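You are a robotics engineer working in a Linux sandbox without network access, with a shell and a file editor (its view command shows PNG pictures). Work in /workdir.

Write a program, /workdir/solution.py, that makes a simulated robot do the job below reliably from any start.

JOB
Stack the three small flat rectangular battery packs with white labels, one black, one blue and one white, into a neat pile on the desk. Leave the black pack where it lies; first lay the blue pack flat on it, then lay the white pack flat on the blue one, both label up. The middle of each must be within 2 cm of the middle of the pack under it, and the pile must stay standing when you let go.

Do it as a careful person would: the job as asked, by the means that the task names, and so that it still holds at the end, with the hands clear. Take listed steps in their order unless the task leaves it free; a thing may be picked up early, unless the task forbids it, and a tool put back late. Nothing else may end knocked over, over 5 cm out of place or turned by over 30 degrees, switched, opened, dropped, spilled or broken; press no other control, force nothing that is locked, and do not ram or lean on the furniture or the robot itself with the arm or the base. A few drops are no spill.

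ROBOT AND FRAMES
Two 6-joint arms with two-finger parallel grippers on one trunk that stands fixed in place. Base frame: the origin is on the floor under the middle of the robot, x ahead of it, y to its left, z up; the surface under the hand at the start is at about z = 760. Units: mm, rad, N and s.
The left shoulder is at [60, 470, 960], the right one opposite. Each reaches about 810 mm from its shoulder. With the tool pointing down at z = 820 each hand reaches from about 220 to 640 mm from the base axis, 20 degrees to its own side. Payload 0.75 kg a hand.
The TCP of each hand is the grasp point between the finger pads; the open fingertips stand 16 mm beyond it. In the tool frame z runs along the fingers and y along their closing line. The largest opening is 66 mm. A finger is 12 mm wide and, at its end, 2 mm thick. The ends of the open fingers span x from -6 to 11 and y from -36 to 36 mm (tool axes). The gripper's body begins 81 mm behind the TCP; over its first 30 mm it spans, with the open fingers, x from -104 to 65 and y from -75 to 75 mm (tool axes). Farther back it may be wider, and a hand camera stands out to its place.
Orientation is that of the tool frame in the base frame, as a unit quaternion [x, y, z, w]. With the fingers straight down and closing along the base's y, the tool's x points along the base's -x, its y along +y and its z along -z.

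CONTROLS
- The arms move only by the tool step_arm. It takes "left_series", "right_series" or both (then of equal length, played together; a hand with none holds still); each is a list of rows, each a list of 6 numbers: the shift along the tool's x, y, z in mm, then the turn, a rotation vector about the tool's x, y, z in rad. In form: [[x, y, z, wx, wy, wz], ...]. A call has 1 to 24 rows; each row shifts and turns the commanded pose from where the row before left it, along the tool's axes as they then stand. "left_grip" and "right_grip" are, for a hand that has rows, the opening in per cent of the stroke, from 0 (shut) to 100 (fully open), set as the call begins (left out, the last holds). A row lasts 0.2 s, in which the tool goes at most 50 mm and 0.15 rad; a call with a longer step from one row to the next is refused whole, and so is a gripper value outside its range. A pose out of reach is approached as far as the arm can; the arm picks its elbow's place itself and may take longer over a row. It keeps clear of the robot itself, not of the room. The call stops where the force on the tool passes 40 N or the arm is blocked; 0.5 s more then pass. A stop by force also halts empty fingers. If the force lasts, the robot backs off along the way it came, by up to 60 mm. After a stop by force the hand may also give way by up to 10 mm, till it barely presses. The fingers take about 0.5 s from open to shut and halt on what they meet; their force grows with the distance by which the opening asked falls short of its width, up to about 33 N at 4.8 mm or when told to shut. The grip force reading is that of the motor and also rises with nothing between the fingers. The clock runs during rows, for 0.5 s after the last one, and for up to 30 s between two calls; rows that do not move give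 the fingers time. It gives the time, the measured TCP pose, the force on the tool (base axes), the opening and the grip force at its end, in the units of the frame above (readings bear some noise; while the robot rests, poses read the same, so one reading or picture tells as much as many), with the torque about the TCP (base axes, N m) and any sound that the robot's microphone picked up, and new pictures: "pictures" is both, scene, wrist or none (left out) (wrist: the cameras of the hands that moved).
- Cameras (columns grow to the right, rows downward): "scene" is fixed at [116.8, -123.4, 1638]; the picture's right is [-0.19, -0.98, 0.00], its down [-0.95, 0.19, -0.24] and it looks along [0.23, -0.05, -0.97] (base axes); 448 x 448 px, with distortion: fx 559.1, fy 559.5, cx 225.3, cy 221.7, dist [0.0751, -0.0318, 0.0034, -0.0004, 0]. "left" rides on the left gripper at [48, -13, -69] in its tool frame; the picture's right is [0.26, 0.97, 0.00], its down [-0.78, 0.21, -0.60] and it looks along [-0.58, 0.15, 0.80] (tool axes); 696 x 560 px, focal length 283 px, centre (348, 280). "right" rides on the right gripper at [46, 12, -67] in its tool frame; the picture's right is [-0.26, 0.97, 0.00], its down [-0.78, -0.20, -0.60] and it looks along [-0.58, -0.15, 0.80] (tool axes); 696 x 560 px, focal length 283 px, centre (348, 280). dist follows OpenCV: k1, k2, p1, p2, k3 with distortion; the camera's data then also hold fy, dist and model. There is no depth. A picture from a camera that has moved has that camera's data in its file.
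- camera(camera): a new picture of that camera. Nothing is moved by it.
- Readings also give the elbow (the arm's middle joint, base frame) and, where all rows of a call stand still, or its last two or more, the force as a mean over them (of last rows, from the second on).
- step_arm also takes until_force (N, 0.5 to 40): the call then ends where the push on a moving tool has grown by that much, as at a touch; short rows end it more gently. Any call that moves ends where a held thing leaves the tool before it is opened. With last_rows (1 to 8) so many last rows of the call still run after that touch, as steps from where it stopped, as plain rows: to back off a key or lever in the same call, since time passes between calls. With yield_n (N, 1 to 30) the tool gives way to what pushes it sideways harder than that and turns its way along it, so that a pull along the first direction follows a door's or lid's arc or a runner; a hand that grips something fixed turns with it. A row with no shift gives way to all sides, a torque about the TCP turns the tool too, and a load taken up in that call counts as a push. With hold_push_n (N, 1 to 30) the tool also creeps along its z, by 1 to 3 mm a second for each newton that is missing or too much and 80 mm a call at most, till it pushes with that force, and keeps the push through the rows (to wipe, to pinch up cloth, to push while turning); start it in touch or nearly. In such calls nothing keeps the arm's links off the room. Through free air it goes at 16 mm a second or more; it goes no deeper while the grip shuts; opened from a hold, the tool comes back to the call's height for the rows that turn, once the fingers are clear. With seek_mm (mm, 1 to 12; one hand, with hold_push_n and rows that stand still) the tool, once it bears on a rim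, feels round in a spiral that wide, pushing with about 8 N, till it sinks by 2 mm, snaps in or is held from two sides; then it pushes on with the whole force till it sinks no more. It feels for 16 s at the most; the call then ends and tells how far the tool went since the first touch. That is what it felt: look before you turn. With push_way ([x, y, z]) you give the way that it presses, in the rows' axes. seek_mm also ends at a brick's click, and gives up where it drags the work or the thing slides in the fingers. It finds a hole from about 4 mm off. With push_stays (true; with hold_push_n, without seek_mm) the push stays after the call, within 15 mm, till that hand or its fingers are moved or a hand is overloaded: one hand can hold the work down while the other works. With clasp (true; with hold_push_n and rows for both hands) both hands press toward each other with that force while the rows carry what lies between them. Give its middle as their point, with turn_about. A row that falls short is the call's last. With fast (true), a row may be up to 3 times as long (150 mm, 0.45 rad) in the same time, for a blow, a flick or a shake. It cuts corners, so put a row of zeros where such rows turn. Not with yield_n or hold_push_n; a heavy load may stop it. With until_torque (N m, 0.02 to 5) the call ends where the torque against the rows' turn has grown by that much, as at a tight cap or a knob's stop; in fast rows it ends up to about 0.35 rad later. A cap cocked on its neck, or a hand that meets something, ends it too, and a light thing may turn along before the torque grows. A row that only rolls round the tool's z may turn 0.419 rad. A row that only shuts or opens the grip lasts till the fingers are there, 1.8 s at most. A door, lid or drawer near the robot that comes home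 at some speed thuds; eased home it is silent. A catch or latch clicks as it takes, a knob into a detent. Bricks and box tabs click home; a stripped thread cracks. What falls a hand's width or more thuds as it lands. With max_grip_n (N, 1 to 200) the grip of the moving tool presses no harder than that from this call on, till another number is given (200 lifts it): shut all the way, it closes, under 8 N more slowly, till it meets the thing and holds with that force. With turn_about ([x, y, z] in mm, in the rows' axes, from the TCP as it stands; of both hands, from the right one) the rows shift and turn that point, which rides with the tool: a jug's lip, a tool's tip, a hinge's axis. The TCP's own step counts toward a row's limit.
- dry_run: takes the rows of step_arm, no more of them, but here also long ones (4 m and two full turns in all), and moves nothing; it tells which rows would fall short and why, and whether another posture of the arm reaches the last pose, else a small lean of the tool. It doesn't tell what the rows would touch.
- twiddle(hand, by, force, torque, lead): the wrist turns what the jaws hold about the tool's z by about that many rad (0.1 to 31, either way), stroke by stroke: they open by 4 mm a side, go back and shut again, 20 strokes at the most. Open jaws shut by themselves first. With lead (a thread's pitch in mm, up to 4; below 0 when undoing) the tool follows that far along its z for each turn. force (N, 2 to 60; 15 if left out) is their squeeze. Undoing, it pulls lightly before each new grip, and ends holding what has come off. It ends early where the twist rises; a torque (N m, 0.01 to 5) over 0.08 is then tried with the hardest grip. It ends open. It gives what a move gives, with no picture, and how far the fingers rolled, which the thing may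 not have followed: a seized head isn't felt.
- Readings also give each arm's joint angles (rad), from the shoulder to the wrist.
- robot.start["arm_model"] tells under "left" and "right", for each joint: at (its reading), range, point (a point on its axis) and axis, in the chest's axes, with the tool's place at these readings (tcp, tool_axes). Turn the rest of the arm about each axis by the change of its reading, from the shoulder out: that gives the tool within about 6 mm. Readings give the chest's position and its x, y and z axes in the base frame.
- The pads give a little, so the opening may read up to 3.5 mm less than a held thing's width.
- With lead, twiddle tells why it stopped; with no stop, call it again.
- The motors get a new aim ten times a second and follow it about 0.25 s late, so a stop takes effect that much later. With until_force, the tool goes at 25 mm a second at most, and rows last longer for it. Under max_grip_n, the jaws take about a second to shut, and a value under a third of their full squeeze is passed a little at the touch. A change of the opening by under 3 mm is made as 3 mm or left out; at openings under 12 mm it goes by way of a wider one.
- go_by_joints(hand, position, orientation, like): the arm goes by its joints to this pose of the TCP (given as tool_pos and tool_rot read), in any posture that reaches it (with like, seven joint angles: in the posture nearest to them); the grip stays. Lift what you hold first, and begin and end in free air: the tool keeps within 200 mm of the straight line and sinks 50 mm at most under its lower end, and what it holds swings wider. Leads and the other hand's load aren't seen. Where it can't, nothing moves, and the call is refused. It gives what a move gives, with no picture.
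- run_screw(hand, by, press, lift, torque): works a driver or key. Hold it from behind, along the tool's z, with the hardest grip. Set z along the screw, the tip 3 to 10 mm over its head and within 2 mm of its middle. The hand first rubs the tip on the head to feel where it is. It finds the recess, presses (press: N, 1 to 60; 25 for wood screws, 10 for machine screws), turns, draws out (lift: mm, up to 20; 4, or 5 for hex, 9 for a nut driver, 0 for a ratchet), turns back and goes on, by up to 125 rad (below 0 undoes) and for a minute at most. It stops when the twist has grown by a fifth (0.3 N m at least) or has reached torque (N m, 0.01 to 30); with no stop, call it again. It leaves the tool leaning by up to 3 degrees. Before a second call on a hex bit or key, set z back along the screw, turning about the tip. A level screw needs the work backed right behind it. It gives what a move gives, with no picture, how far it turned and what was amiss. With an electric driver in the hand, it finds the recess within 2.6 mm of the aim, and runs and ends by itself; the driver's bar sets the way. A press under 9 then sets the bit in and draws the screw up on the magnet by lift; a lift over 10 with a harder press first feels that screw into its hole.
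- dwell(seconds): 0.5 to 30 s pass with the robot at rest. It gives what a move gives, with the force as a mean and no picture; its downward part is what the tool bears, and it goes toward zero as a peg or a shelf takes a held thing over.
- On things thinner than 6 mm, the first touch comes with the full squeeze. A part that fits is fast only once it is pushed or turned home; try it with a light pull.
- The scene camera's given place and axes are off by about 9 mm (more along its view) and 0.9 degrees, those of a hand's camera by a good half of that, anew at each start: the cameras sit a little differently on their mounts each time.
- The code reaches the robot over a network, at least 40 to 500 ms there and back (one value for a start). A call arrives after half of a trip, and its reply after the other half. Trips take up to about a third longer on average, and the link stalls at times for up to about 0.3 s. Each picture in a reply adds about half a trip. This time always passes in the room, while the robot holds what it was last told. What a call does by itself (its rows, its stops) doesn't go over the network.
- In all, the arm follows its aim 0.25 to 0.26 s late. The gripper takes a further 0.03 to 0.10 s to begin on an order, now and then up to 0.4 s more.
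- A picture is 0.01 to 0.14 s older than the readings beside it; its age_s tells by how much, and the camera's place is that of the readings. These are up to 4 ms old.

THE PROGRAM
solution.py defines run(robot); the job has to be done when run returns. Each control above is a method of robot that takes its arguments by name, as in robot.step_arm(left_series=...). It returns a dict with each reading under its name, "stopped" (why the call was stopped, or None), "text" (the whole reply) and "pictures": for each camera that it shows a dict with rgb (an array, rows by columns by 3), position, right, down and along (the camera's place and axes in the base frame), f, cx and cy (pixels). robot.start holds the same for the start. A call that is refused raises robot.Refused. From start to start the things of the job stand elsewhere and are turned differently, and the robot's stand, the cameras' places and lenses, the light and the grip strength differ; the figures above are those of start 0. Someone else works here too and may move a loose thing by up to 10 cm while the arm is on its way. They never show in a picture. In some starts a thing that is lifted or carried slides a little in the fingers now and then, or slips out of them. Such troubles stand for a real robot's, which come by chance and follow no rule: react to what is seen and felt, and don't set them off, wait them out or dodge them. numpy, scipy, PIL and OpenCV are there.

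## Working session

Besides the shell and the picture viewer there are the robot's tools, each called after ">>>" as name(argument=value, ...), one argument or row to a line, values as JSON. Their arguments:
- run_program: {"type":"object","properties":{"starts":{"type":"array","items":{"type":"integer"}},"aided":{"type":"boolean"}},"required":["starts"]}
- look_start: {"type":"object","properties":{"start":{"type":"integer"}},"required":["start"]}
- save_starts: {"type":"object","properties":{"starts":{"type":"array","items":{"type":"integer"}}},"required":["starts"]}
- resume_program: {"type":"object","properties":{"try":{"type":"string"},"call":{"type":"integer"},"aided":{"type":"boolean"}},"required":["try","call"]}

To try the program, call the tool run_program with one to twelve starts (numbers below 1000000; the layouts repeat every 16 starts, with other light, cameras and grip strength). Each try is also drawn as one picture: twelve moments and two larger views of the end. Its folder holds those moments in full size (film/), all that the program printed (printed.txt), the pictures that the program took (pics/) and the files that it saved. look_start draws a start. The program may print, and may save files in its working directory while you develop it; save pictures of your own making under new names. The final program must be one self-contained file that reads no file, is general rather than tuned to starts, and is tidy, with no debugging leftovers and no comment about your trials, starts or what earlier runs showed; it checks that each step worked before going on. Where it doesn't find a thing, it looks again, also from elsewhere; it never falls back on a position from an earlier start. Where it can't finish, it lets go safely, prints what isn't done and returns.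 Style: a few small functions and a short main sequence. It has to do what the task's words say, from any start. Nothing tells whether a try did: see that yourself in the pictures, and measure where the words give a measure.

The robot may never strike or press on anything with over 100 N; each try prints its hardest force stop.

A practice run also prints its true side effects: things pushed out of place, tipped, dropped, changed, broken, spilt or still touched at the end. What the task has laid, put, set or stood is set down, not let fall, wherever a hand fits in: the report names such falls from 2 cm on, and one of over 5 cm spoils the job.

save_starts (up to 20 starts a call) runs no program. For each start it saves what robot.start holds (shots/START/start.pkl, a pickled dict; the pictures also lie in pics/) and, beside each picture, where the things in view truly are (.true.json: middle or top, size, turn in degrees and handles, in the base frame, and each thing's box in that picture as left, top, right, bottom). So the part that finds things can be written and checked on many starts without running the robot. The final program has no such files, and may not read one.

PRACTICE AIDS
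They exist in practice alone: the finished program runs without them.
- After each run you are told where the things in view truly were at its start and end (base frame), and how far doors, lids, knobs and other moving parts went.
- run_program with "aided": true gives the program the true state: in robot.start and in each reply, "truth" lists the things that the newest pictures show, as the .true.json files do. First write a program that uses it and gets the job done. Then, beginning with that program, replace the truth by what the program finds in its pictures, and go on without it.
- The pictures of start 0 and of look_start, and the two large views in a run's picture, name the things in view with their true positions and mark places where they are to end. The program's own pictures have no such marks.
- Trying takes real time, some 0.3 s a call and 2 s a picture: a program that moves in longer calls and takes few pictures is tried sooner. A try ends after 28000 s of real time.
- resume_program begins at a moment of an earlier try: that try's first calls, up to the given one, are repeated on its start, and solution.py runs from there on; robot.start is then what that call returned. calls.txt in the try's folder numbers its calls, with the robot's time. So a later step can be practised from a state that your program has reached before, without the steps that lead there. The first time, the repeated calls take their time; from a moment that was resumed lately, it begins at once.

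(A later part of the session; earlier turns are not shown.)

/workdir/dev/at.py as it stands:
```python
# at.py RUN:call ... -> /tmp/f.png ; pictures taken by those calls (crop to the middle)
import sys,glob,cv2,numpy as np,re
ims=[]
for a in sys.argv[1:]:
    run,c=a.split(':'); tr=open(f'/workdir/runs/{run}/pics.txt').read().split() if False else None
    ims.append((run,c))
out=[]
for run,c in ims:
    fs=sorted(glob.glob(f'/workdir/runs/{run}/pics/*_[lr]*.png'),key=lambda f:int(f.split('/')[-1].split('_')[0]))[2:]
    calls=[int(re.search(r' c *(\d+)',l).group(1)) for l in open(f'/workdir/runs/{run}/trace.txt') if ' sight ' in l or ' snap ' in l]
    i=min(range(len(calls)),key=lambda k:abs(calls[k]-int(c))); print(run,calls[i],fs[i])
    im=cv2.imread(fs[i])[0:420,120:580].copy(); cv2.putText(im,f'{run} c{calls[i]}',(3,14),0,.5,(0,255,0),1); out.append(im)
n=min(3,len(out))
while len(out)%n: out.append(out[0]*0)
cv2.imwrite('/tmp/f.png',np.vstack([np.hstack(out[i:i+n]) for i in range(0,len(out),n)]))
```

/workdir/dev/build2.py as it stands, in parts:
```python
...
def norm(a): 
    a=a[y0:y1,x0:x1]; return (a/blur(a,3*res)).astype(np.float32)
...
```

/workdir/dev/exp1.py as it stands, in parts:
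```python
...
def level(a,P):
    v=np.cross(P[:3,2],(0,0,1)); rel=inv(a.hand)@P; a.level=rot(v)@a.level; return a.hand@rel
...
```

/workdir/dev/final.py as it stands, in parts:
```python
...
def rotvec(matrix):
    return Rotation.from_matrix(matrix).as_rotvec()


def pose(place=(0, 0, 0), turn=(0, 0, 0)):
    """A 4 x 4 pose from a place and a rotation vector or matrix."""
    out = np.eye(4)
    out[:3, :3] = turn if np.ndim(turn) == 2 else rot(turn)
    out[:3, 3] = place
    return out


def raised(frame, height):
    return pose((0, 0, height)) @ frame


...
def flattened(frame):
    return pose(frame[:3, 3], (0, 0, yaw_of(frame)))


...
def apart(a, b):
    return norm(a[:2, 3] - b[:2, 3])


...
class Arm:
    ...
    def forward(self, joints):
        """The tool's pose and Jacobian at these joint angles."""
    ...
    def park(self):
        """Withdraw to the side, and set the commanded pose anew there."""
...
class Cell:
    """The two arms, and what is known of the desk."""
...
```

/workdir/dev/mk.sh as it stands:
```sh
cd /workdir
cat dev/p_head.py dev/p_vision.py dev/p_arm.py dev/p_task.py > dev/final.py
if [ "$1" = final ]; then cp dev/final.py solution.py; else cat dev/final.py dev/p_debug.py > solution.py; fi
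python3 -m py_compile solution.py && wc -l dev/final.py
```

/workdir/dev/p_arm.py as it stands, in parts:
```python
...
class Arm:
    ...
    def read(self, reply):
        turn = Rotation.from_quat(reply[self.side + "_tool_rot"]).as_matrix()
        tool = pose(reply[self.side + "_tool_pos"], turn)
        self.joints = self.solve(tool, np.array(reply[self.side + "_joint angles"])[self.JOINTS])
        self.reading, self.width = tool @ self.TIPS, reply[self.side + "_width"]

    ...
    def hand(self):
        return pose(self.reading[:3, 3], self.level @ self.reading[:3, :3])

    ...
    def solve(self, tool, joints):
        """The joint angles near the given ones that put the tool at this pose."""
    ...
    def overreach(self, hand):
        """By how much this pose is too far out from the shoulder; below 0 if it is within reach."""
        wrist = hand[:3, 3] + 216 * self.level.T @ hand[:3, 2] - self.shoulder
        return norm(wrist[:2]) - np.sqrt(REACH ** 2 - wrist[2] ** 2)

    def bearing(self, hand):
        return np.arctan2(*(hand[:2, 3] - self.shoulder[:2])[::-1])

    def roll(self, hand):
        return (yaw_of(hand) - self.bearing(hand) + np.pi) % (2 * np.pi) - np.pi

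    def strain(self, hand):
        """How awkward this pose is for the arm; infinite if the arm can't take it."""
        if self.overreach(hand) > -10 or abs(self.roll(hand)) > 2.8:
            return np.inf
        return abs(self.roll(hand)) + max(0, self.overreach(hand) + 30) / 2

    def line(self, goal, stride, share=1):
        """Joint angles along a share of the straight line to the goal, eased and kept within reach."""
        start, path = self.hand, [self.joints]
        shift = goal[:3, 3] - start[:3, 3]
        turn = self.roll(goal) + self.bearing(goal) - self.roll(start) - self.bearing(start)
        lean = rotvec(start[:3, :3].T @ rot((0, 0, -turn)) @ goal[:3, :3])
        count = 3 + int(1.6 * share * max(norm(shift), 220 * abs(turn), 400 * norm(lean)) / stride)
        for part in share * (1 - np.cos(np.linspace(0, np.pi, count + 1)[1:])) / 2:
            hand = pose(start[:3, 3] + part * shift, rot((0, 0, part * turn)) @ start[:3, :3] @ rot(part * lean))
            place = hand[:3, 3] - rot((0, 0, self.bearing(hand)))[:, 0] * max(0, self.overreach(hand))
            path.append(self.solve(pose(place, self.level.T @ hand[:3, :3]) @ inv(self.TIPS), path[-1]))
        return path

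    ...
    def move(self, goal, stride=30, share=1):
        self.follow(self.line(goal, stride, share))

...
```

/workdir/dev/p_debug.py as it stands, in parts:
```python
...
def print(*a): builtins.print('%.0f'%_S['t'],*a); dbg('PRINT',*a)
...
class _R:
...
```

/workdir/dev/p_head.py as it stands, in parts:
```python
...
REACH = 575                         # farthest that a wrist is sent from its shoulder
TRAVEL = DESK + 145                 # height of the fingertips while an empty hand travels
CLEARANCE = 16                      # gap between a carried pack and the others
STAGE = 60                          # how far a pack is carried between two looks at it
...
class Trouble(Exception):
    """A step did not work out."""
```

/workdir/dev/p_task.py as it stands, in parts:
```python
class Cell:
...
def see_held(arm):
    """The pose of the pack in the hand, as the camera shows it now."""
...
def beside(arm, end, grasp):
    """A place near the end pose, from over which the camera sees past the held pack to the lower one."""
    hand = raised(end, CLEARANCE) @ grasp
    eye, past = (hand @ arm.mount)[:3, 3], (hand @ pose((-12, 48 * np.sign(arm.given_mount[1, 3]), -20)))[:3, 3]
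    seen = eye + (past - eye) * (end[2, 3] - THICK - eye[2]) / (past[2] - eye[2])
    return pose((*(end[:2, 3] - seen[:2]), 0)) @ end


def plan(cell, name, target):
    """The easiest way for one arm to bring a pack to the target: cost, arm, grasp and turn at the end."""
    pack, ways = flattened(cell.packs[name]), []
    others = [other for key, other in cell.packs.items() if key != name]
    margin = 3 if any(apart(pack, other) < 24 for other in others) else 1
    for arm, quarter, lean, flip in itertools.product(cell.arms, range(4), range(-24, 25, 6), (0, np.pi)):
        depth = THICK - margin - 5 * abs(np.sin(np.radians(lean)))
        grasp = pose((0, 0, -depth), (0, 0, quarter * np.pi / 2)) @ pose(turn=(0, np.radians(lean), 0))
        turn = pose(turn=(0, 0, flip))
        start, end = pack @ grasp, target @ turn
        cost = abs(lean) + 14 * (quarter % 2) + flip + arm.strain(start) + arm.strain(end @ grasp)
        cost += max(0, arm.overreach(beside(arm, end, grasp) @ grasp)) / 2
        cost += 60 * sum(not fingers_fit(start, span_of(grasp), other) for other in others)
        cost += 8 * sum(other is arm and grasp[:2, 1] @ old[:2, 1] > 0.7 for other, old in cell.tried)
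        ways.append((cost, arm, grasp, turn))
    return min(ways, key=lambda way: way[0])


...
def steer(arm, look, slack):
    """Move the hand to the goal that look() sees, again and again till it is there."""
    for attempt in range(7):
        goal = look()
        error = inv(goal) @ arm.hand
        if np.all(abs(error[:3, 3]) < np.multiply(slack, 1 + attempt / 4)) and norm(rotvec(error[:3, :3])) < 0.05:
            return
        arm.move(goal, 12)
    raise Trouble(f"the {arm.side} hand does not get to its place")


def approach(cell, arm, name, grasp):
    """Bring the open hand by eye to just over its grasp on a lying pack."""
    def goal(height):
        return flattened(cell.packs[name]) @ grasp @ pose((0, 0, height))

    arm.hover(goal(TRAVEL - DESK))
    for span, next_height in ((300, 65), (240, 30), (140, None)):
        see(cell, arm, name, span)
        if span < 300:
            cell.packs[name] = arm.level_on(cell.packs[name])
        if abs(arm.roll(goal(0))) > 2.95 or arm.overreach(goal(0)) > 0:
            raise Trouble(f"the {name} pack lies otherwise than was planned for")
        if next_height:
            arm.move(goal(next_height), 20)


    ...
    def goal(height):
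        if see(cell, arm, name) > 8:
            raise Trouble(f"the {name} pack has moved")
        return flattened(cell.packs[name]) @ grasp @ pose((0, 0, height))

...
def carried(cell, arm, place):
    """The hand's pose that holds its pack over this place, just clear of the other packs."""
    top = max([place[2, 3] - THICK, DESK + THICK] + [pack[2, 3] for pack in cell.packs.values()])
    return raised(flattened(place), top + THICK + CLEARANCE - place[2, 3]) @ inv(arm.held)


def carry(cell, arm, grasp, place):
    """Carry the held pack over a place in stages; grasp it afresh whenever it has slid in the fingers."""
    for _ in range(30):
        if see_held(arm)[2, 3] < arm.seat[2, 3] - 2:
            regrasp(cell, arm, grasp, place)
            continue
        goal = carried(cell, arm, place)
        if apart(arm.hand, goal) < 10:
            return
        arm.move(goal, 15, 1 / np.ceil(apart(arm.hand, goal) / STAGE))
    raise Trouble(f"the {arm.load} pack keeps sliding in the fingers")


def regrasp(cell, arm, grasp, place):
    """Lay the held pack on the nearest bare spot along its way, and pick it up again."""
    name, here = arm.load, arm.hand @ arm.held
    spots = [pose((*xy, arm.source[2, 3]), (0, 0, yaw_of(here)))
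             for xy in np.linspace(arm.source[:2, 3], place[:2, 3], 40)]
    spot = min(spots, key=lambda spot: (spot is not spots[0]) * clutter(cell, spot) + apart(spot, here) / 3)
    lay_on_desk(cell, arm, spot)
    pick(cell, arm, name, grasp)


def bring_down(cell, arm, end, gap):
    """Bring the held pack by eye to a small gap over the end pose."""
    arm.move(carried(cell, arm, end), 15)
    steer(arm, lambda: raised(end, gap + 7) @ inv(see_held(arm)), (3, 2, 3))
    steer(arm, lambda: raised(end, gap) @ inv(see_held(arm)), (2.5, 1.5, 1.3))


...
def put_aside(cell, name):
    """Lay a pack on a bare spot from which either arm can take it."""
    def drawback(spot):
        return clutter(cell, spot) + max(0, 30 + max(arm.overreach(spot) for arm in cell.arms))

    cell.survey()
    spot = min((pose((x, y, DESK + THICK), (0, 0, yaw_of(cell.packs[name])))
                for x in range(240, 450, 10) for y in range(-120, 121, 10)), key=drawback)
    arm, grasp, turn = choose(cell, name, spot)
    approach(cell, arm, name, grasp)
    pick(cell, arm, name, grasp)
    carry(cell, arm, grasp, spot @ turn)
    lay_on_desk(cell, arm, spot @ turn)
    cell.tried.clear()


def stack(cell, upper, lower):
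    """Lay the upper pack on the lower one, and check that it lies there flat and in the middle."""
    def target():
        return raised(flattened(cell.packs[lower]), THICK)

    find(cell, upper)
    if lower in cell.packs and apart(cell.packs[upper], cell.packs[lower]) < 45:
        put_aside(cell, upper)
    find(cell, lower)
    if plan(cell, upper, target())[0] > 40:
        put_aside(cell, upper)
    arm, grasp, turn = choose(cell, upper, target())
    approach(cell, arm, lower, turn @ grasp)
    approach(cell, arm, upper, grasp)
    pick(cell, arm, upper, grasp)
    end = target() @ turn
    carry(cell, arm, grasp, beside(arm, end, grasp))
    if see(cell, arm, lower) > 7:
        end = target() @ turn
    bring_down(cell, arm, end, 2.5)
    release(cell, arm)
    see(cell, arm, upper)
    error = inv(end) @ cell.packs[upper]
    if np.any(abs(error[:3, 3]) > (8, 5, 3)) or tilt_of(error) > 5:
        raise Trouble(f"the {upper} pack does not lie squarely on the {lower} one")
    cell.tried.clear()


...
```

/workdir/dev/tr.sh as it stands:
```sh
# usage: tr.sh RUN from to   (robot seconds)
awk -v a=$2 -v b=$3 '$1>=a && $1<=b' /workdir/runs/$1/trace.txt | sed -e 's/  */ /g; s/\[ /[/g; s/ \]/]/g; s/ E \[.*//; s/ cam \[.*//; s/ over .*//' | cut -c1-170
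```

>>> run_program(
  starts=[8],
  aided=true,
)

```text
start 8: the program ran to its end; ended at 512 s after 265 calls; force stops 0; side effects: none; picture: runs/012_start8/film.png
truly, at the start (base frame, mm): blue cell pack middle [356.0, 151.0, 765.0], turned -70.0 degrees; black cell pack middle [227.0, 63.0, 765.0], turned -29.0 degrees; white cell pack middle [421.0, -89.0, 765.0], turned -120.0 degrees; black precision screwdriver middle [547.0, 213.0, 769.0], turned 161.0 degrees; grey-faced rumble motor middle [589.0, 268.0, 772.0], turned -86.0 degrees; red battery lead middle [614.0, 262.0, 794.0]; foam swab middle [562.0, 75.0, 763.0], turned -8.0 degrees; pouch battery middle [597.0, 295.0, 773.0], turned -62.0 degrees; work mat middle [603.0, 297.0, 761.0], turned -90.0 degrees; silver-faced rumble motor middle [611.0, 319.0, 772.0], turned -94.0 degrees; right trigger middle [663.0, 223.0, 800.0], turned to -0.0 degrees (shut 0.0, open 18.0); opened game controller middle [641.0, 279.0, 792.0], turned -107.0 degrees; green thumbstick board middle [540.0, -45.0, 772.0], turned -85.0 degrees; silicone heat mat middle [538.0, -38.0, 761.0], turned -88.0 degrees; inner thumbstick middle [641.0, 298.0, 771.0], turned to 0.0 degrees (shut 0.0, open 22.0); wire clip middle [664.0, 150.0, 764.0], turned -90.0 degrees
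truly, at the end (base frame, mm): blue cell pack middle [228.0, 65.0, 775.0], turned -29.0 degrees; black cell pack middle [227.0, 63.0, 765.0], turned -29.0 degrees; white cell pack middle [227.0, 66.0, 785.0], turned -29.0 degrees; cleaning cloth middle [508.0, -402.0, 761.0], its own corners [[426.0, -323.0, 761.0], [429.0, -480.0, 761.0], [586.0, -479.0, 761.0], [583.0, -322.0, 761.0]], 100% lying open; soldering iron middle [555.0, -230.0, 798.0], turned 90.0 degrees; pouch battery middle [597.0, 295.0, 773.0], turned -62.0 degrees; grey-faced rumble motor middle [589.0, 268.0, 772.0], turned -86.0 degrees; black precision screwdriver middle [547.0, 213.0, 769.0], turned 161.0 degrees; soldering iron cord middle [521.0, -168.0, 766.0]; used thumb cap middle [620.0, -375.0, 770.0], turned -90.0 degrees; work mat middle [603.0, 297.0, 761.0], turned -90.0 degrees; soldering iron stand middle [573.0, -230.0, 782.0], turned -90.0 degrees; white direction pad middle [630.0, -435.0, 764.0], turned -70.0 degrees; used thumb cap middle [630.0, -330.0, 770.0], turned -90.0 degrees; blue pry tool middle [641.0, 420.0, 764.0], turned -83.0 degrees; opened game controller middle [641.0, 279.0, 792.0], turned -107.0 degrees
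truly, parts that move: right trigger turns from 0 (shut) to 18 (open) degrees: -0 at the start, -0 to -0 on the way, -0 at the end; inner thumbstick turns from 0 (shut) to 22 (open) degrees: 0 at the start, 0 to 0 on the way, 0 at the end; right bumper button slides from 0 (shut) to 1 (open) mm: -0 at the start, -0 to -0 on the way, -0 at the end; soldering temperature dial turns from 0 (shut) to 250 (open) degrees: 130 at the start, 130 to 130 on the way, 130 at the end; outer thumbstick turns from 0 (shut) to 22 (open) degrees: 0 at the start, 0 to 0 on the way, 0 at the end; soldering station switch slides from 0 (shut) to 10 (open) mm: 0 at the start, 0 to 0 on the way, 0 at the end
302 Trying again, since the white pack does not lie squarely on the blue one.
512 The pile stands: black, blue, white.
```

```bash
cd /workdir; sh dev/tr.sh 012_start8 276 303; awk '$1>=262 && $1<=303' runs/012_start8/joints.txt | cut -d'|' -f1,2,4,5,6,7 | cut -c1-215; python3 -c "
import pickle; s=pickle.load(open('/workdir/shots/8/start.pkl','rb')); print(s['arm_model']['right']['range'])"
```

```text
 278.2 c133 move r [282. 48.1 794.2] by [-37. 36.1 3.1] err [-0.9 -1.6 -0.4] 0.3deg
 279.1 c134 sight r white m0.98 n1 [281.4 47. 803.] yaw-27.3 tilt0.2 inhand [2.4 -0.2 8.8] w 52.8 -true [8.4 -4. -3.] 1.7
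 280.1 c135 sight r blue m0.98 n1 [235. 59.2 777.] yaw-26.8 tilt1.0 inhand [-13.2 46.8 -14.] w 52.8 -true [8. -5.8 -3.] 2.2
 280.1 c135 BRING_DOWN 2.5
 282.8 c136 move r [236. 60.3 794.2] by [-45.1 13.6 0.4] err [0.3 -2. -0.5] 0.2deg
 283.7 c137 sight r white m0.98 n1 [236.5 58.6 803.] yaw-27.0 tilt0.2 inhand [2.4 -0.2 8.9] w 52.8 -true [9.5 -4.4 -3.] 2.0
 285.3 c138 move r [236. 60.3 787.7] by [-0.2 2.1 -6.1] err [-0.1 1.2 0.3] 0.2deg
 286.2 c139 sight r white m0.98 n1 [236.2 62.2 797.1] yaw-27.1 tilt0.2 inhand [2.4 -0.2 8.8] w 52.8 -true [9.2 -3.8 -2.9] 1.9
 287.2 c140 sight r white m0.98 n1 [236.4 62.4 797.3] yaw-27.2 tilt0.2 inhand [2.4 -0.2 8.8] w 52.8 -true [9.4 -4.6 -2.7] 1.8
 289.1 c141 move r [236. 60.3 780.7] by [-0.2 -1.8 -7.4] err [1.6 4.4 4.9] 0.8deg
 290.0 c142 sight r white m0.98 n1 [237.9 64.8 794.5] yaw-27.2 tilt0.8 inhand [2.4 -0.2 8.8] w 52.8 -true [8.9 -4.2 -2.5] 1.8
 291.2 c143 move r [236. 60.3 780.7] by [-1.7 -4.2 -4.7] err [1.7 4.1 4.4] 0.8deg
 292.1 c144 sight r white m0.98 n1 [238. 64.5 794.] yaw-27.3 tilt0.8 inhand [2.4 -0.2 8.8] w 52.8 -true [9. -4.5 -3.] 1.7
 293.3 c145 move r [236. 60.3 780.7] by [-1.8 -3.9 -4.1] err [2.1 3.7 3.7] 0.8deg
 294.2 c146 sight r white m0.98 n1 [238.4 64.2 793.2] yaw-27.3 tilt0.8 inhand [2.4 -0.2 8.8] w 52.8 -true [9.4 -3.8 -2.8] 1.7
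 295.2 c147 move r [236. 60.3 780.7] by [-2.2 -3.6 -3.3] err [2.3 3.4 3.1] 0.7deg
 296.1 c148 sight r white m0.98 n1 [238.5 63.7 792.7] yaw-27.3 tilt0.6 inhand [2.4 -0.2 8.8] w 52.8 -true [8.5 -4.3 -3.3] 1.7
 296.1 c148 RELEASE
 298.1 c149 grip r 73 65.5 z 783.6 [5.1 -1.8 -0.5]
 301.2 c150 move r [243.4 61.6 818.1] by [0. 0. 35.] err [-0.1 13.5 11.5] 2.6deg
 302.1 c151 sight r white m0.97 n4 [240.3 64.3 786.5] yaw-28.1 tilt1.7 inhand [-22.6 -2.3 -39.3] w 65.8 -true [10.3 -3.7 -3.5] 0.9
 302.1 c151 PRINT Trying again, since the white pack does not lie squarely on the blue one.
 302.1 c151 WITHDRAW
 265.2 r want   87  -33   64   16  -83 -307 | got   91  -37   70   14  -83 -303 | lead    2  -46   12   -7  -20    2 | back   -1  -46    0  -13  -20    2 | forth    2    6   12   -7  -13   11 | q  995  751 1281 -294
 269.5 r want   77  -10   17   41  -58 -336 | got   72  -13   22   43  -63 -338 | lead    7  -43   -5   -8  -16    4 | back   -1  -46   -5  -13  -16    4 | forth    7    6   12   -8  -13   11 | q 1067  737 1304 -252
 273.9 r want   70   17  -33   66  -22 -362 | got   73   28  -38   62  -17 -363 | lead    4   -5    1   -5  -21    6 | back   -1  -46    1  -13  -21    6 | forth    4   -5   12   -5  -13   11 | q 1140  765 1264 -189
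 278.2 r want   60   34  -82   84   17 -378 | got   60   30  -72   86   14 -374 | lead    4    0   -9   -6  -10    1 | back   -1  -46   -9  -13  -21    1 | forth    4    0   12   -6  -10   11 | q 1200  794 1194 -104
 282.8 r want   90   -9   16  -17   -2   93 | got   88  -12   24  -18   -3   92 | lead    6  -43    4  -11   -8   12 | back   -1  -43   -9  -11  -21    1 | forth    6    0    4   -6   -8   12 | q 1288  783 1216 -122
 285.3 r want    1   14   -5   -1  -12    3 | got    4   18  -14   -4   -7    9 | lead    3   -4    0   -8  -26    6 | back   -1  -43    0   -8  -26    1 | forth    6   -4    4   -6   -8    6 | q 1292  801 1203 -126
 289.1 r want   -2    7   13    3  -19   -4 | got   -1    7   -2   -1  -16    2 | lead   -2   -4   20   -3  -30   -4 | back   -2  -43    0   -8  -30   -4 | forth    6   -4   20   -3   -8    6 | q 1290  807 1201 -127
 291.2 r want    0    1   13    3   -1   -5 | got    0    0    1    0   -1    0 | lead   -2   -3   32    0  -28   -9 | back   -2  -43    0   -8  -30   -9 | forth    6   -3   32    0   -8    6 | q 1290  807 1203 -127
 293.3 r want    0    1   12    4    0   -6 | got   -1    0    1    0   -1   -1 | lead   -1   -2   43    4  -26  -14 | back   -2  -43    0   -8  -30  -14 | forth    6   -2   43    4   -8    6 | q 1289  807 1205 -127
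 295.2 r want    1    0   10    4    3   -5 | got    0    2   -3    0    4   -1 | lead    1   -4   55    8   -9  -19 | back   -2  -43    0   -8  -30  -19 | forth    6   -2   55    8   -8    6 | q 1289  809 1203 -127
 301.2 r want    0  -54  -24    6   77  -12 | got    6  -55  -56    8   65  -14 | lead    4  -41   32    6    3  -17 | back   -2  -41   32   -8  -30  -17 | forth    6   -2   55    6    3    6 | q 1286  753 1151 -122
[[-3.05433, 3.05433], [-1.81514, 1.22173], [0.0, 0.0], [0.03491, 3.10669], [-3.05433, 3.05433], [-1.8326, 2.19911], [-3.05433, 3.05433]]
```

```bash
cd /workdir; awk '$1>=278 && $1<=303' runs/012_start8/joints.txt | sed 's/want.*F//' | tr '\n' ';'; python3 dev/at.py 012_start8:135 012_start8:148 012_start8:151; ls runs/012_start8/film
```

```text
 278.2 r  [-5.1, -12.3, 1.3]; 282.8 r  [6.3, 20.5, -7.0]; 285.3 r  [-5.1, -20.5, 3.2]; 289.1 r  [0.5, 4.2, 4.8]; 291.2 r  [0.3, 3.1, 5.4]; 293.3 r  [0.9, 0.1, 4.5]; 295.2 r  [-1.0, -1.0, 4.0]; 301.2 r  [-0.3, -4.6, -8.9];012_start8 135 /workdir/runs/012_start8/pics/167_right.png
012_start8 148 /workdir/runs/012_start8/pics/182_right.png
012_start8 151 /workdir/runs/012_start8/pics/185_right.png
00_0s.png
01_23s.png
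02_42s.png
03_81s.png
04_105s.png
05_134s.png
06_159s.png
07_201s.png
08_251s.png
09_339s.png
10_419s.png
11_512s.png
```

View /workdir/runs/012_start8/film.png

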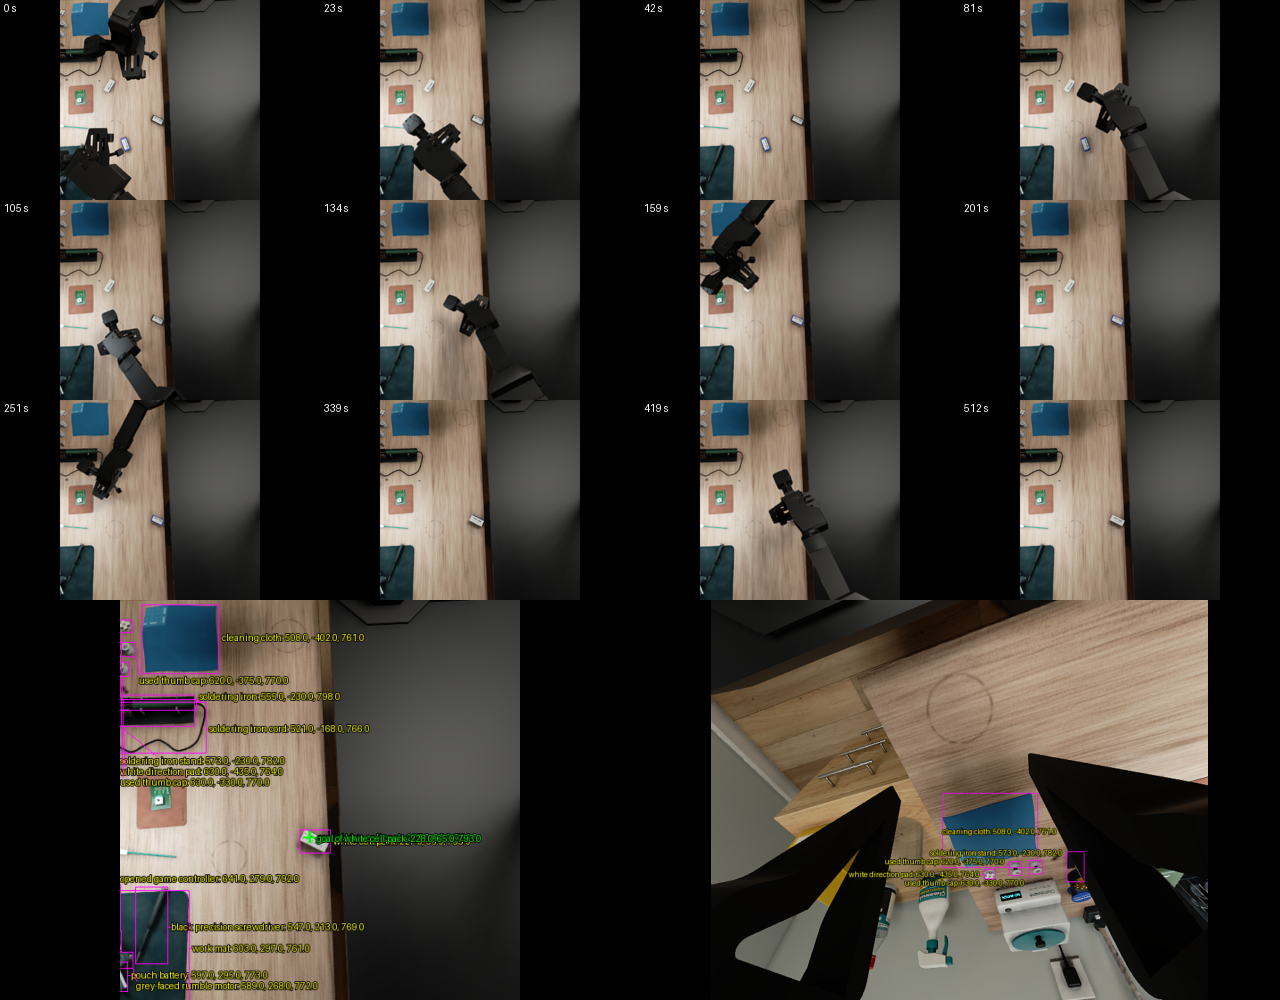

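```bash
cd /workdir; cat > dev/exp3.py <<'E'

def dry(robot,arm,goal):
    a=arm.forward(arm.command)[0]; rows=[]
    for h in (raised(goal,120),goal):
        b=h@inv(arm.TIPS); s=inv(a)@b; a=b; rows.append([*s[:3,3].tolist(),*rotvec(s[:3,:3]).tolist()])
    return robot.dry_run(**{arm.side+'_series':rows})
def run(robot):
    cell=Cell(robot)
    for a in cell.arms: a.park()
    arm=cell.arms[1]; out=open('dry.txt','w')
    r=dry(robot,arm,pose((236,60,781),(0,0,np.radians(63)))@pose(turn=(0,np.radians(-12),0))); builtins.print(r)
    r=dry(robot,arm,pose((200,60,781),(0,0,np.radians(63)))@pose(turn=(0,np.radians(-12),0))); builtins.print(r['text'])
    r=dry(robot,arm,pose((300,0,781),(0,0,np.radians(63)))@pose(turn=(0,np.radians(-12),0))); builtins.print(r['text'])
E
cat dev/final.py dev/p_debug.py dev/exp3.py > solution.py
```

```text
(no output)
```

>>> run_program(
  starts=[8],
  aided=true,
)

```text
start 8: the program crashed; ended at 4 s after 1 calls; force stops 0; side effects: none; picture: runs/013_start8/film.png
truly, at the start (base frame, mm): blue cell pack middle [356.0, 151.0, 765.0], turned -70.0 degrees; black cell pack middle [227.0, 63.0, 765.0], turned -29.0 degrees; white cell pack middle [421.0, -89.0, 765.0], turned -120.0 degrees; black precision screwdriver middle [547.0, 213.0, 769.0], turned 161.0 degrees; grey-faced rumble motor middle [589.0, 268.0, 772.0], turned -86.0 degrees; red battery lead middle [614.0, 262.0, 794.0]; foam swab middle [562.0, 75.0, 763.0], turned -8.0 degrees; pouch battery middle [597.0, 295.0, 773.0], turned -62.0 degrees; work mat middle [603.0, 297.0, 761.0], turned -90.0 degrees; silver-faced rumble motor middle [611.0, 319.0, 772.0], turned -94.0 degrees; right trigger middle [663.0, 223.0, 800.0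], turned to -0.0 degrees (shut 0.0, open 18.0); opened game controller middle [641.0, 279.0, 792.0], turned -107.0 degrees; green thumbstick board middle [540.0, -45.0, 772.0], turned -85.0 degrees; silicone heat mat middle [538.0, -38.0, 761.0], turned -88.0 degrees; inner thumbstick middle [641.0, 298.0, 771.0], turned to 0.0 degrees (shut 0.0, open 22.0); wire clip middle [664.0, 150.0, 764.0], turned -90.0 degrees
truly, at the end (base frame, mm): blue cell pack middle [356.0, 151.0, 765.0], turned -70.0 degrees; black cell pack middle [227.0, 63.0, 765.0], turned -29.0 degrees; white cell pack middle [421.0, -89.0, 765.0], turned -120.0 degrees; screw dish middle [515.0, 535.0, 772.0], turned -90.0 degrees; green thumbstick board middle [540.0, -45.0, 772.0], turned -85.0 degrees; soldering iron cord middle [521.0, -168.0, 766.0]; silicone heat mat middle [538.0, -38.0, 761.0], turned -88.0 degrees; pouch battery middle [597.0, 295.0, 773.0], turned -62.0 degrees; grey-faced rumble motor middle [589.0, 268.0, 772.0], turned -86.0 degrees; black precision screwdriver middle [547.0, 213.0, 769.0], turned 161.0 degrees; soldering iron middle [555.0, -230.0, 798.0], turned 90.0 degrees; silver-faced rumble motor middle [611.0, 319.0, 772.0], turned -94.0 degrees; work mat middle [603.0, 297.0, 761.0], turned -90.0 degrees; red battery lead middle [614.0, 262.0, 794.0]; blue pry tool middle [641.0, 420.0, 764.0], turned -83.0 degrees; opened game controller middle [641.0, 279.0, 792.0], turned -107.0 degrees
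truly, parts that move: right trigger turns from 0 (shut) to 18 (open) degrees: -0 at the start, -0 to -0 on the way, -0 at the end; inner thumbstick turns from 0 (shut) to 22 (open) degrees: 0 at the start, 0 to 0 on the way, 0 at the end
Traceback (most recent call last):
  File "solution.py", line 816, in run
    for a in cell.arms: a.park()
                        ~~~~~~^^
  File "solution.py", line 372, in park
    self.travel(self.home)
    ~~~~~~~~~~~^^^^^^^^^^^
  File "solution.py", line 367, in travel
    self.move(goal)
    ~~~~~~~~~^^^^^^
  File "solution.py", line 783, in _m
    a=self.hand; _move(self,goal,stride,share); dbg('  move',self.side[0],goal[:3,3],'by',goal[:3,3]-a[:3,3],'err',self.hand[:3,3]-goal[:3,3],'%.1fdeg'%np.degrees(norm(rotvec(goal[:3,:3].T@self.hand[:3,:3]))),'over %.0f'%self.overreach(goal))
                 ~~~~~^^^^^^^^^^^^^^^^^^^^^^^^
  File "solution.py", line 357, in move
    self.follow(self.line(goal, stride, share))
    ~~~~~~~~~~~^^^^^^^^^^^^^^^^^^^^^^^^^^^^^^^^
  File "solution.py", line 806, in _f
    builtins.print('%6.1f'%_S['t'],self.side[0],'want',I(path[-1]-path[0]),'| got',I(self.joints-path[0]),'| lead0',I(c0-path[0]),'| lead',I(self.command-self.joints),'| back',I(self.back),'| forth',I(self.forth),'| q',I(self.joints),'F',_S['r'][self.side+'_force'],file=_jl,flush=True)
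                                                                                                                                                                                                                                              ~~^^^^^
KeyError: 'r'
```

```bash
cd /workdir; sed -i 's/    cell=Cell(robot)/    robot=_R(robot); cell=Cell(robot)/' dev/exp3.py; cat dev/final.py dev/p_debug.py dev/exp3.py > solution.py
```

```text
(no output)
```

>>> run_program(
  starts=[8],
  aided=true,
)

```text
start 8: the program crashed; ended at 15 s after 7 calls; force stops 0; side effects: none; picture: runs/014_start8/film.png
truly, at the start (base frame, mm): blue cell pack middle [356.0, 151.0, 765.0], turned -70.0 degrees; black cell pack middle [227.0, 63.0, 765.0], turned -29.0 degrees; white cell pack middle [421.0, -89.0, 765.0], turned -120.0 degrees; black precision screwdriver middle [547.0, 213.0, 769.0], turned 161.0 degrees; grey-faced rumble motor middle [589.0, 268.0, 772.0], turned -86.0 degrees; red battery lead middle [614.0, 262.0, 794.0]; foam swab middle [562.0, 75.0, 763.0], turned -8.0 degrees; pouch battery middle [597.0, 295.0, 773.0], turned -62.0 degrees; work mat middle [603.0, 297.0, 761.0], turned -90.0 degrees; silver-faced rumble motor middle [611.0, 319.0, 772.0], turned -94.0 degrees; right trigger middle [663.0, 223.0, 800.0], turned to -0.0 degrees (shut 0.0, open 18.0); opened game controller middle [641.0, 279.0, 792.0], turned -107.0 degrees; green thumbstick board middle [540.0, -45.0, 772.0], turned -85.0 degrees; silicone heat mat middle [538.0, -38.0, 761.0], turned -88.0 degrees; inner thumbstick middle [641.0, 298.0, 771.0], turned to 0.0 degrees (shut 0.0, open 22.0); wire clip middle [664.0, 150.0, 764.0], turned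 -90.0 degrees
truly, at the end (base frame, mm): blue cell pack middle [356.0, 151.0, 765.0], turned -70.0 degrees; black cell pack middle [227.0, 63.0, 765.0], turned -29.0 degrees; white cell pack middle [421.0, -89.0, 765.0], turned -120.0 degrees; cleaning cloth middle [508.0, -402.0, 761.0], its own corners [[426.0, -323.0, 761.0], [429.0, -480.0, 761.0], [586.0, -479.0, 761.0], [583.0, -322.0, 761.0]], 100% lying open; screw dish middle [515.0, 535.0, 772.0], turned -90.0 degrees; soldering iron middle [555.0, -230.0, 798.0], turned 90.0 degrees; pouch battery middle [597.0, 295.0, 773.0], turned -62.0 degrees; grey-faced rumble motor middle [589.0, 268.0, 772.0], turned -86.0 degrees; black precision screwdriver middle [547.0, 213.0, 769.0], turned 161.0 degrees; used thumb cap middle [620.0, -375.0, 770.0], turned -90.0 degrees; silver-faced rumble motor middle [611.0, 319.0, 772.0], turned -94.0 degrees; soldering iron cord middle [521.0, -168.0, 766.0]; work mat middle [603.0, 297.0, 761.0], turned -90.0 degrees; soldering iron stand middle [573.0, -230.0, 782.0], turned -90.0 degrees; red battery lead middle [614.0, 262.0, 794.0]; white direction pad middle [630.0, -435.0, 764.0], turned -70.0 degrees
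truly, parts that move: right trigger turns from 0 (shut) to 18 (open) degrees: -0 at the start, -0 to -0 on the way, -0 at the end; inner thumbstick turns from 0 (shut) to 22 (open) degrees: 0 at the start, 0 to 0 on the way, 0 at the end
Traceback (most recent call last):
  File "solution.py", line 818, in run
    r=dry(robot,arm,pose((236,60,781),(0,0,np.radians(63)))@pose(turn=(0,np.radians(-12),0))); builtins.print(r)
  File "solution.py", line 813, in dry
    return robot.dry_run(**{arm.side+'_series':rows})
           ~~~~~~~~~~~~~^^^^^^^^^^^^^^^^^^^^^^^^^^^^^
  File "solution.py", line 764, in f
    if h+'_series' in kw and norm(r[h+'_force'])>36: dbg('  force',h,r[h+'_force'])
                                  ~^^^^^^^^^^^^
KeyError: 'right_force'
```

```bash
cd /workdir; cat > dev/exp3.py <<'E'

def dry(robot,arm,goal):
    a=arm.forward(arm.command)[0]; rows=[]
    for h in (raised(goal,120),goal):
        b=h@inv(arm.TIPS); s=inv(a)@b; a=b; rows.append([*s[:3,3].tolist(),*rotvec(s[:3,:3]).tolist()])
    return robot.r.dry_run(**{arm.side+'_series':rows})
def run(robot):
    robot=_R(robot); cell=Cell(robot)
    for a in cell.arms: a.park()
    arm=cell.arms[1]; out=open('dry.txt','w')
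    for x,y,yaw,lean in [(236,60,63,-12),(200,60,63,-12),(300,0,63,-12)]+[(x,y,yaw,0) for y in (0,-200) for yaw in (0,60,-90,180) for x in (180,200,220,240,260)]:
        r=dry(robot,arm,pose((x,y,781),(0,0,np.radians(yaw)))@pose(turn=(0,np.radians(lean),0))); builtins.print(x,y,yaw,lean,repr(r['text']),file=out,flush=True)
    builtins.print(list(r))
E
cat dev/final.py dev/p_debug.py dev/exp3.py > solution.py
```

```text
(no output)
```

>>> run_program(
  starts=[8],
  aided=true,
)

```text
start 8: the program ran to its end; ended at 23 s after 49 calls; force stops 0; side effects: none; picture: runs/015_start8/film.png
truly, at the start (base frame, mm): blue cell pack middle [356.0, 151.0, 765.0], turned -70.0 degrees; black cell pack middle [227.0, 63.0, 765.0], turned -29.0 degrees; white cell pack middle [421.0, -89.0, 765.0], turned -120.0 degrees; black precision screwdriver middle [547.0, 213.0, 769.0], turned 161.0 degrees; grey-faced rumble motor middle [589.0, 268.0, 772.0], turned -86.0 degrees; red battery lead middle [614.0, 262.0, 794.0]; foam swab middle [562.0, 75.0, 763.0], turned -8.0 degrees; pouch battery middle [597.0, 295.0, 773.0], turned -62.0 degrees; work mat middle [603.0, 297.0, 761.0], turned -90.0 degrees; silver-faced rumble motor middle [611.0, 319.0, 772.0], turned -94.0 degrees; right trigger middle [663.0, 223.0, 800.0], turned to -0.0 degrees (shut 0.0, open 18.0); opened game controller middle [641.0, 279.0, 792.0], turned -107.0 degrees; green thumbstick board middle [540.0, -45.0, 772.0], turned -85.0 degrees; silicone heat mat middle [538.0, -38.0, 761.0], turned -88.0 degrees; inner thumbstick middle [641.0, 298.0, 771.0], turned to 0.0 degrees (shut 0.0, open 22.0); wire clip middle [664.0, 150.0, 764.0], turned -90.0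 degrees
truly, at the end (base frame, mm): blue cell pack middle [356.0, 151.0, 765.0], turned -70.0 degrees; black cell pack middle [227.0, 63.0, 765.0], turned -29.0 degrees; white cell pack middle [421.0, -89.0, 765.0], turned -120.0 degrees; cleaning cloth middle [508.0, -402.0, 761.0], its own corners [[426.0, -323.0, 761.0], [429.0, -480.0, 761.0], [586.0, -479.0, 761.0], [583.0, -322.0, 761.0]], 100% lying open; screw dish middle [515.0, 535.0, 772.0], turned -90.0 degrees; soldering iron middle [555.0, -230.0, 798.0], turned 90.0 degrees; pouch battery middle [597.0, 295.0, 773.0], turned -62.0 degrees; grey-faced rumble motor middle [589.0, 268.0, 772.0], turned -86.0 degrees; used thumb cap middle [620.0, -375.0, 770.0], turned -90.0 degrees; black precision screwdriver middle [547.0, 213.0, 769.0], turned 161.0 degrees; silver-faced rumble motor middle [611.0, 319.0, 772.0], turned -94.0 degrees; soldering iron cord middle [521.0, -168.0, 766.0]; work mat middle [603.0, 297.0, 761.0], turned -90.0 degrees; soldering iron stand middle [573.0, -230.0, 782.0], turned -90.0 degrees; red battery lead middle [614.0, 262.0, 794.0]; white direction pad middle [630.0, -435.0, 764.0], turned -70.0 degrees
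truly, parts that move: right trigger turns from 0 (shut) to 18 (open) degrees: -0 at the start, -0 to -0 on the way, -0 at the end; inner thumbstick turns from 0 (shut) to 22 (open) degrees: 0 at the start, 0 to 0 on the way, 0 at the end
['stopped', 'text', 'right hand would fall short', 'truth', 'pictures']
```

```bash
cd /workdir; head -3 runs/015_start8/dry.txt; tail -n +4 runs/015_start8/dry.txt | cut -c1-210
```

```text
236 60 63 -12 "right hand would fall short: row 2 (row 2: the arm would meet the robot's body; short by 17.0 mm and 0.0 rad; no clear posture reaches the last pose from here; it does with the tool turned by [-0.087, 0.244, 0.035] rad about the base axes)"
200 60 63 -12 "right hand would fall short: row 2 (row 2: the arm would meet the robot's body; short by 59.0 mm and 0.0 rad; no clear posture reaches the last pose from here)"
300 0 63 -12 'every row is in reach'
180 0 0 0 "right hand would fall short: row 2 (row 2: the arm would meet the robot's body; short by 57.0 mm and 0.0 rad; no clear posture reaches the last pose from here)"
200 0 0 0 'every row is in reach'
220 0 0 0 'every row is in reach'
240 0 0 0 'every row is in reach'
260 0 0 0 'every row is in reach'
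180 0 60 0 "right hand would fall short: row 2 (row 2: the arm would meet the robot's body; short by 57.0 mm and 0.0 rad; no clear posture reaches the last pose from here)"
200 0 60 0 "right hand would fall short: row 2 (row 2: the arm would meet the robot's body; short by 57.0 mm and 0.0 rad; no clear posture reaches the last pose from here)"
220 0 60 0 "right hand would fall short: row 2 (row 2: the arm would meet the robot's body; short by 38.0 mm and 0.0 rad; no clear posture reaches the last pose from here; it does with the tool turned by [-0.14
240 0 60 0 'every row is in reach'
260 0 60 0 'every row is in reach'
180 0 -90 0 "right hand would fall short: row 2 (row 2: the arm would meet the robot's body; short by 56.0 mm and 0.0 rad; no clear posture reaches the last pose from here)"
200 0 -90 0 "right hand would fall short: row 2 (row 2: the arm would meet the robot's body; short by 56.0 mm and 0.0 rad; no clear posture reaches the last pose from here)"
220 0 -90 0 "right hand would fall short: row 2 (row 2: the arm would meet the robot's body; short by 35.0 mm and 0.0 rad; no clear posture reaches the last pose from here; it does with the tool turned by [0.0,
240 0 -90 0 'every row is in reach'
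260 0 -90 0 'every row is in reach'
180 0 180 0 'right hand would fall short: row 1, 2 (row 1: joint 6 at its end (1 is at the shoulder); short by 162.0 mm and 1.169 rad; no clear posture reaches the last pose from here)'
200 0 180 0 'right hand would fall short: row 1, 2 (row 1: joint 6 at its end (1 is at the shoulder); short by 158.0 mm and 1.152 rad; another posture of the arm reaches the last pose)'
220 0 180 0 'right hand would fall short: row 1, 2 (row 1: joint 6 at its end (1 is at the shoulder); short by 153.0 mm and 1.134 rad; another posture of the arm reaches the last pose)'
240 0 180 0 'right hand would fall short: row 1, 2 (row 1: joint 6 at its end (1 is at the shoulder); short by 149.0 mm and 1.1 rad; another posture of the arm reaches the last pose)'
260 0 180 0 'right hand would fall short: row 1, 2 (row 1: joint 6 at its end (1 is at the shoulder); short by 145.0 mm and 1.082 rad; another posture of the arm reaches the last pose)'
180 -200 0 0 "right hand would fall short: row 2 (row 2: the arm would meet the robot's body; short by 57.0 mm and 0.0 rad; no clear posture reaches the last pose from here)"
200 -200 0 0 'every row is in reach'
220 -200 0 0 'every row is in reach'
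240 -200 0 0 'every row is in reach'
260 -200 0 0 'every row is in reach'
180 -200 60 0 "right hand would fall short: row 2 (row 2: the arm would meet the robot's body; short by 57.0 mm and 0.0 rad; no clear posture reaches the last pose from here)"
200 -200 60 0 "right hand would fall short: row 2 (row 2: the arm would meet the robot's body; short by 57.0 mm and 0.0 rad; no clear posture reaches the last pose from here)"
220 -200 60 0 "right hand would fall short: row 2 (row 2: the arm would meet the robot's body; short by 39.0 mm and 0.0 rad; no clear posture reaches the last pose from here; it does with the tool turned by [-0
240 -200 60 0 'every row is in reach'
260 -200 60 0 'every row is in reach'
180 -200 -90 0 "right hand would fall short: row 2 (row 2: the arm would meet the robot's body; short by 56.0 mm and 0.0 rad; no clear posture reaches the last pose from here)"
200 -200 -90 0 "right hand would fall short: row 2 (row 2: the arm would meet the robot's body; short by 56.0 mm and 0.0 rad; no clear posture reaches the last pose from here)"
220 -200 -90 0 "right hand would fall short: row 2 (row 2: the arm would meet the robot's body; short by 35.0 mm and 0.0 rad; no clear posture reaches the last pose from here; it does with the tool turned by [0
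240 -200 -90 0 'every row is in reach'
260 -200 -90 0 'every row is in reach'
180 -200 180 0 'right hand would fall short: row 1, 2 (row 1: joint 6 at its end (1 is at the shoulder); short by 79.0 mm and 0.977 rad; no clear posture reaches the last pose from here)'
200 -200 180 0 'right hand would fall short: row 1, 2 (row 1: joint 6 at its end (1 is at the shoulder); short by 74.0 mm and 0.942 rad; another posture of the arm reaches the last pose)'
220 -200 180 0 'right hand would fall short: row 1, 2 (row 1: joint 6 at its end (1 is at the shoulder); short by 70.0 mm and 0.925 rad; another posture of the arm reaches the last pose)'
240 -200 180 0 'right hand would fall short: row 1, 2 (row 1: joint 6 at its end (1 is at the shoulder); short by 66.0 mm and 0.89 rad; another posture of the arm reaches the last pose)'
260 -200 180 0 'right hand would fall short: row 1, 2 (row 1: joint 6 at its end (1 is at the shoulder); short by 63.0 mm and 0.855 rad; another posture of the arm reaches the last pose)'
```

```bash
cd /workdir; python3 - <<'E'
s=open('dev/p_head.py').read()
s=s.replace('''TRAVEL = ''','''TRUNK = 238                         # least x of a gripper's body that keeps it clear of the trunk
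TRAVEL = ''',1)
open('dev/p_head.py','w').write(s)
s=open('dev/p_arm.py').read()
s=s.replace('''    def bearing(self, hand):''','''    def cramp(self, hand):
        """By how much this pose is too near the trunk; below 0 if it is clear."""
        return TRUNK - (hand[:3, 3] + 130 * self.level.T @ hand[:3, 2])[0]

    def bearing(self, hand):''')
old=s[s.index('        if self.overreach(hand) > -10'):s.index('    def line(')]
s=s.replace(old,'''        beyond = max(self.overreach(hand), self.cramp(hand))
        if beyond > -10 or abs(self.roll(hand)) > 2.8:
            return np.inf
        return abs(self.roll(hand)) + max(0, beyond + 30) / 2

''')
s=s.replace('''            path.append(self.solve(pose(place''','''            place[0] += max(0, self.cramp(hand))
            path.append(self.solve(pose(place''')
s=s.replace('''        return norm(wrist[:2]) - np.sqrt(REACH ** 2 - wrist[2] ** 2)''','''        return norm(wrist[:2]) - np.sqrt(REACH ** 2 - wrist[2] ** 2)''')
open('dev/p_arm.py','w').write(s)
s=open('dev/p_task.py').read()
s=s.replace('''        cost += max(0, arm.overreach(beside(arm, end, grasp) @ grasp)) / 2
''','''        cost += min(15, arm.strain(beside(arm, end, grasp) @ grasp) / 4)
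''')
s=s.replace('''        goal = look()
        error = inv(goal) @ arm.hand
        if np.all(abs(error[:3, 3]) < np.multiply(slack, 1 + attempt / 4)) and norm(rotvec(error[:3, :3])) < 0.05:
            return
''','''        goal = look()
        shift, turn = (inv(flattened(goal)) @ arm.hand)[:3, 3], rotvec((inv(goal) @ arm.hand)[:3, :3])
        if np.all(abs(shift) < np.multiply(slack, 1 + attempt / 5)) and norm(turn) < 0.05:
            return
''')
s=s.replace('''abs(arm.roll(goal(0))) > 2.95 or arm.overreach(goal(0)) > 0:''','''abs(arm.roll(goal(0))) > 2.95 or max(arm.overreach(goal(0)), arm.cramp(goal(0))) > 0:''')
old=s[s.index('    for _ in range(30):\n        if see_held'):s.index('def regrasp(')]
s=s.replace(old,'''    stages = None
    for _ in range(30):
        if see_held(arm)[2, 3] < arm.seat[2, 3] - 2:
            regrasp(cell, arm, grasp, place)
            stages = None
        elif stages == 1:
            return
        else:
            stages = 1 + apart(arm.hand @ arm.held, place) // STAGE
            arm.move(carried(cell, arm, place), 15, 1 / stages)
    raise Trouble(f"the {arm.load} pack does not get to its place")


''')
s=s.replace('bring_down(cell, arm, end, 2.5)','bring_down(cell, arm, end, 4)').replace('range(240, 450, 10)','range(270, 450, 10)')
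open('dev/p_task.py','w').write(s)
E
sh dev/mk.sh
```

```text
754 dev/final.py
```

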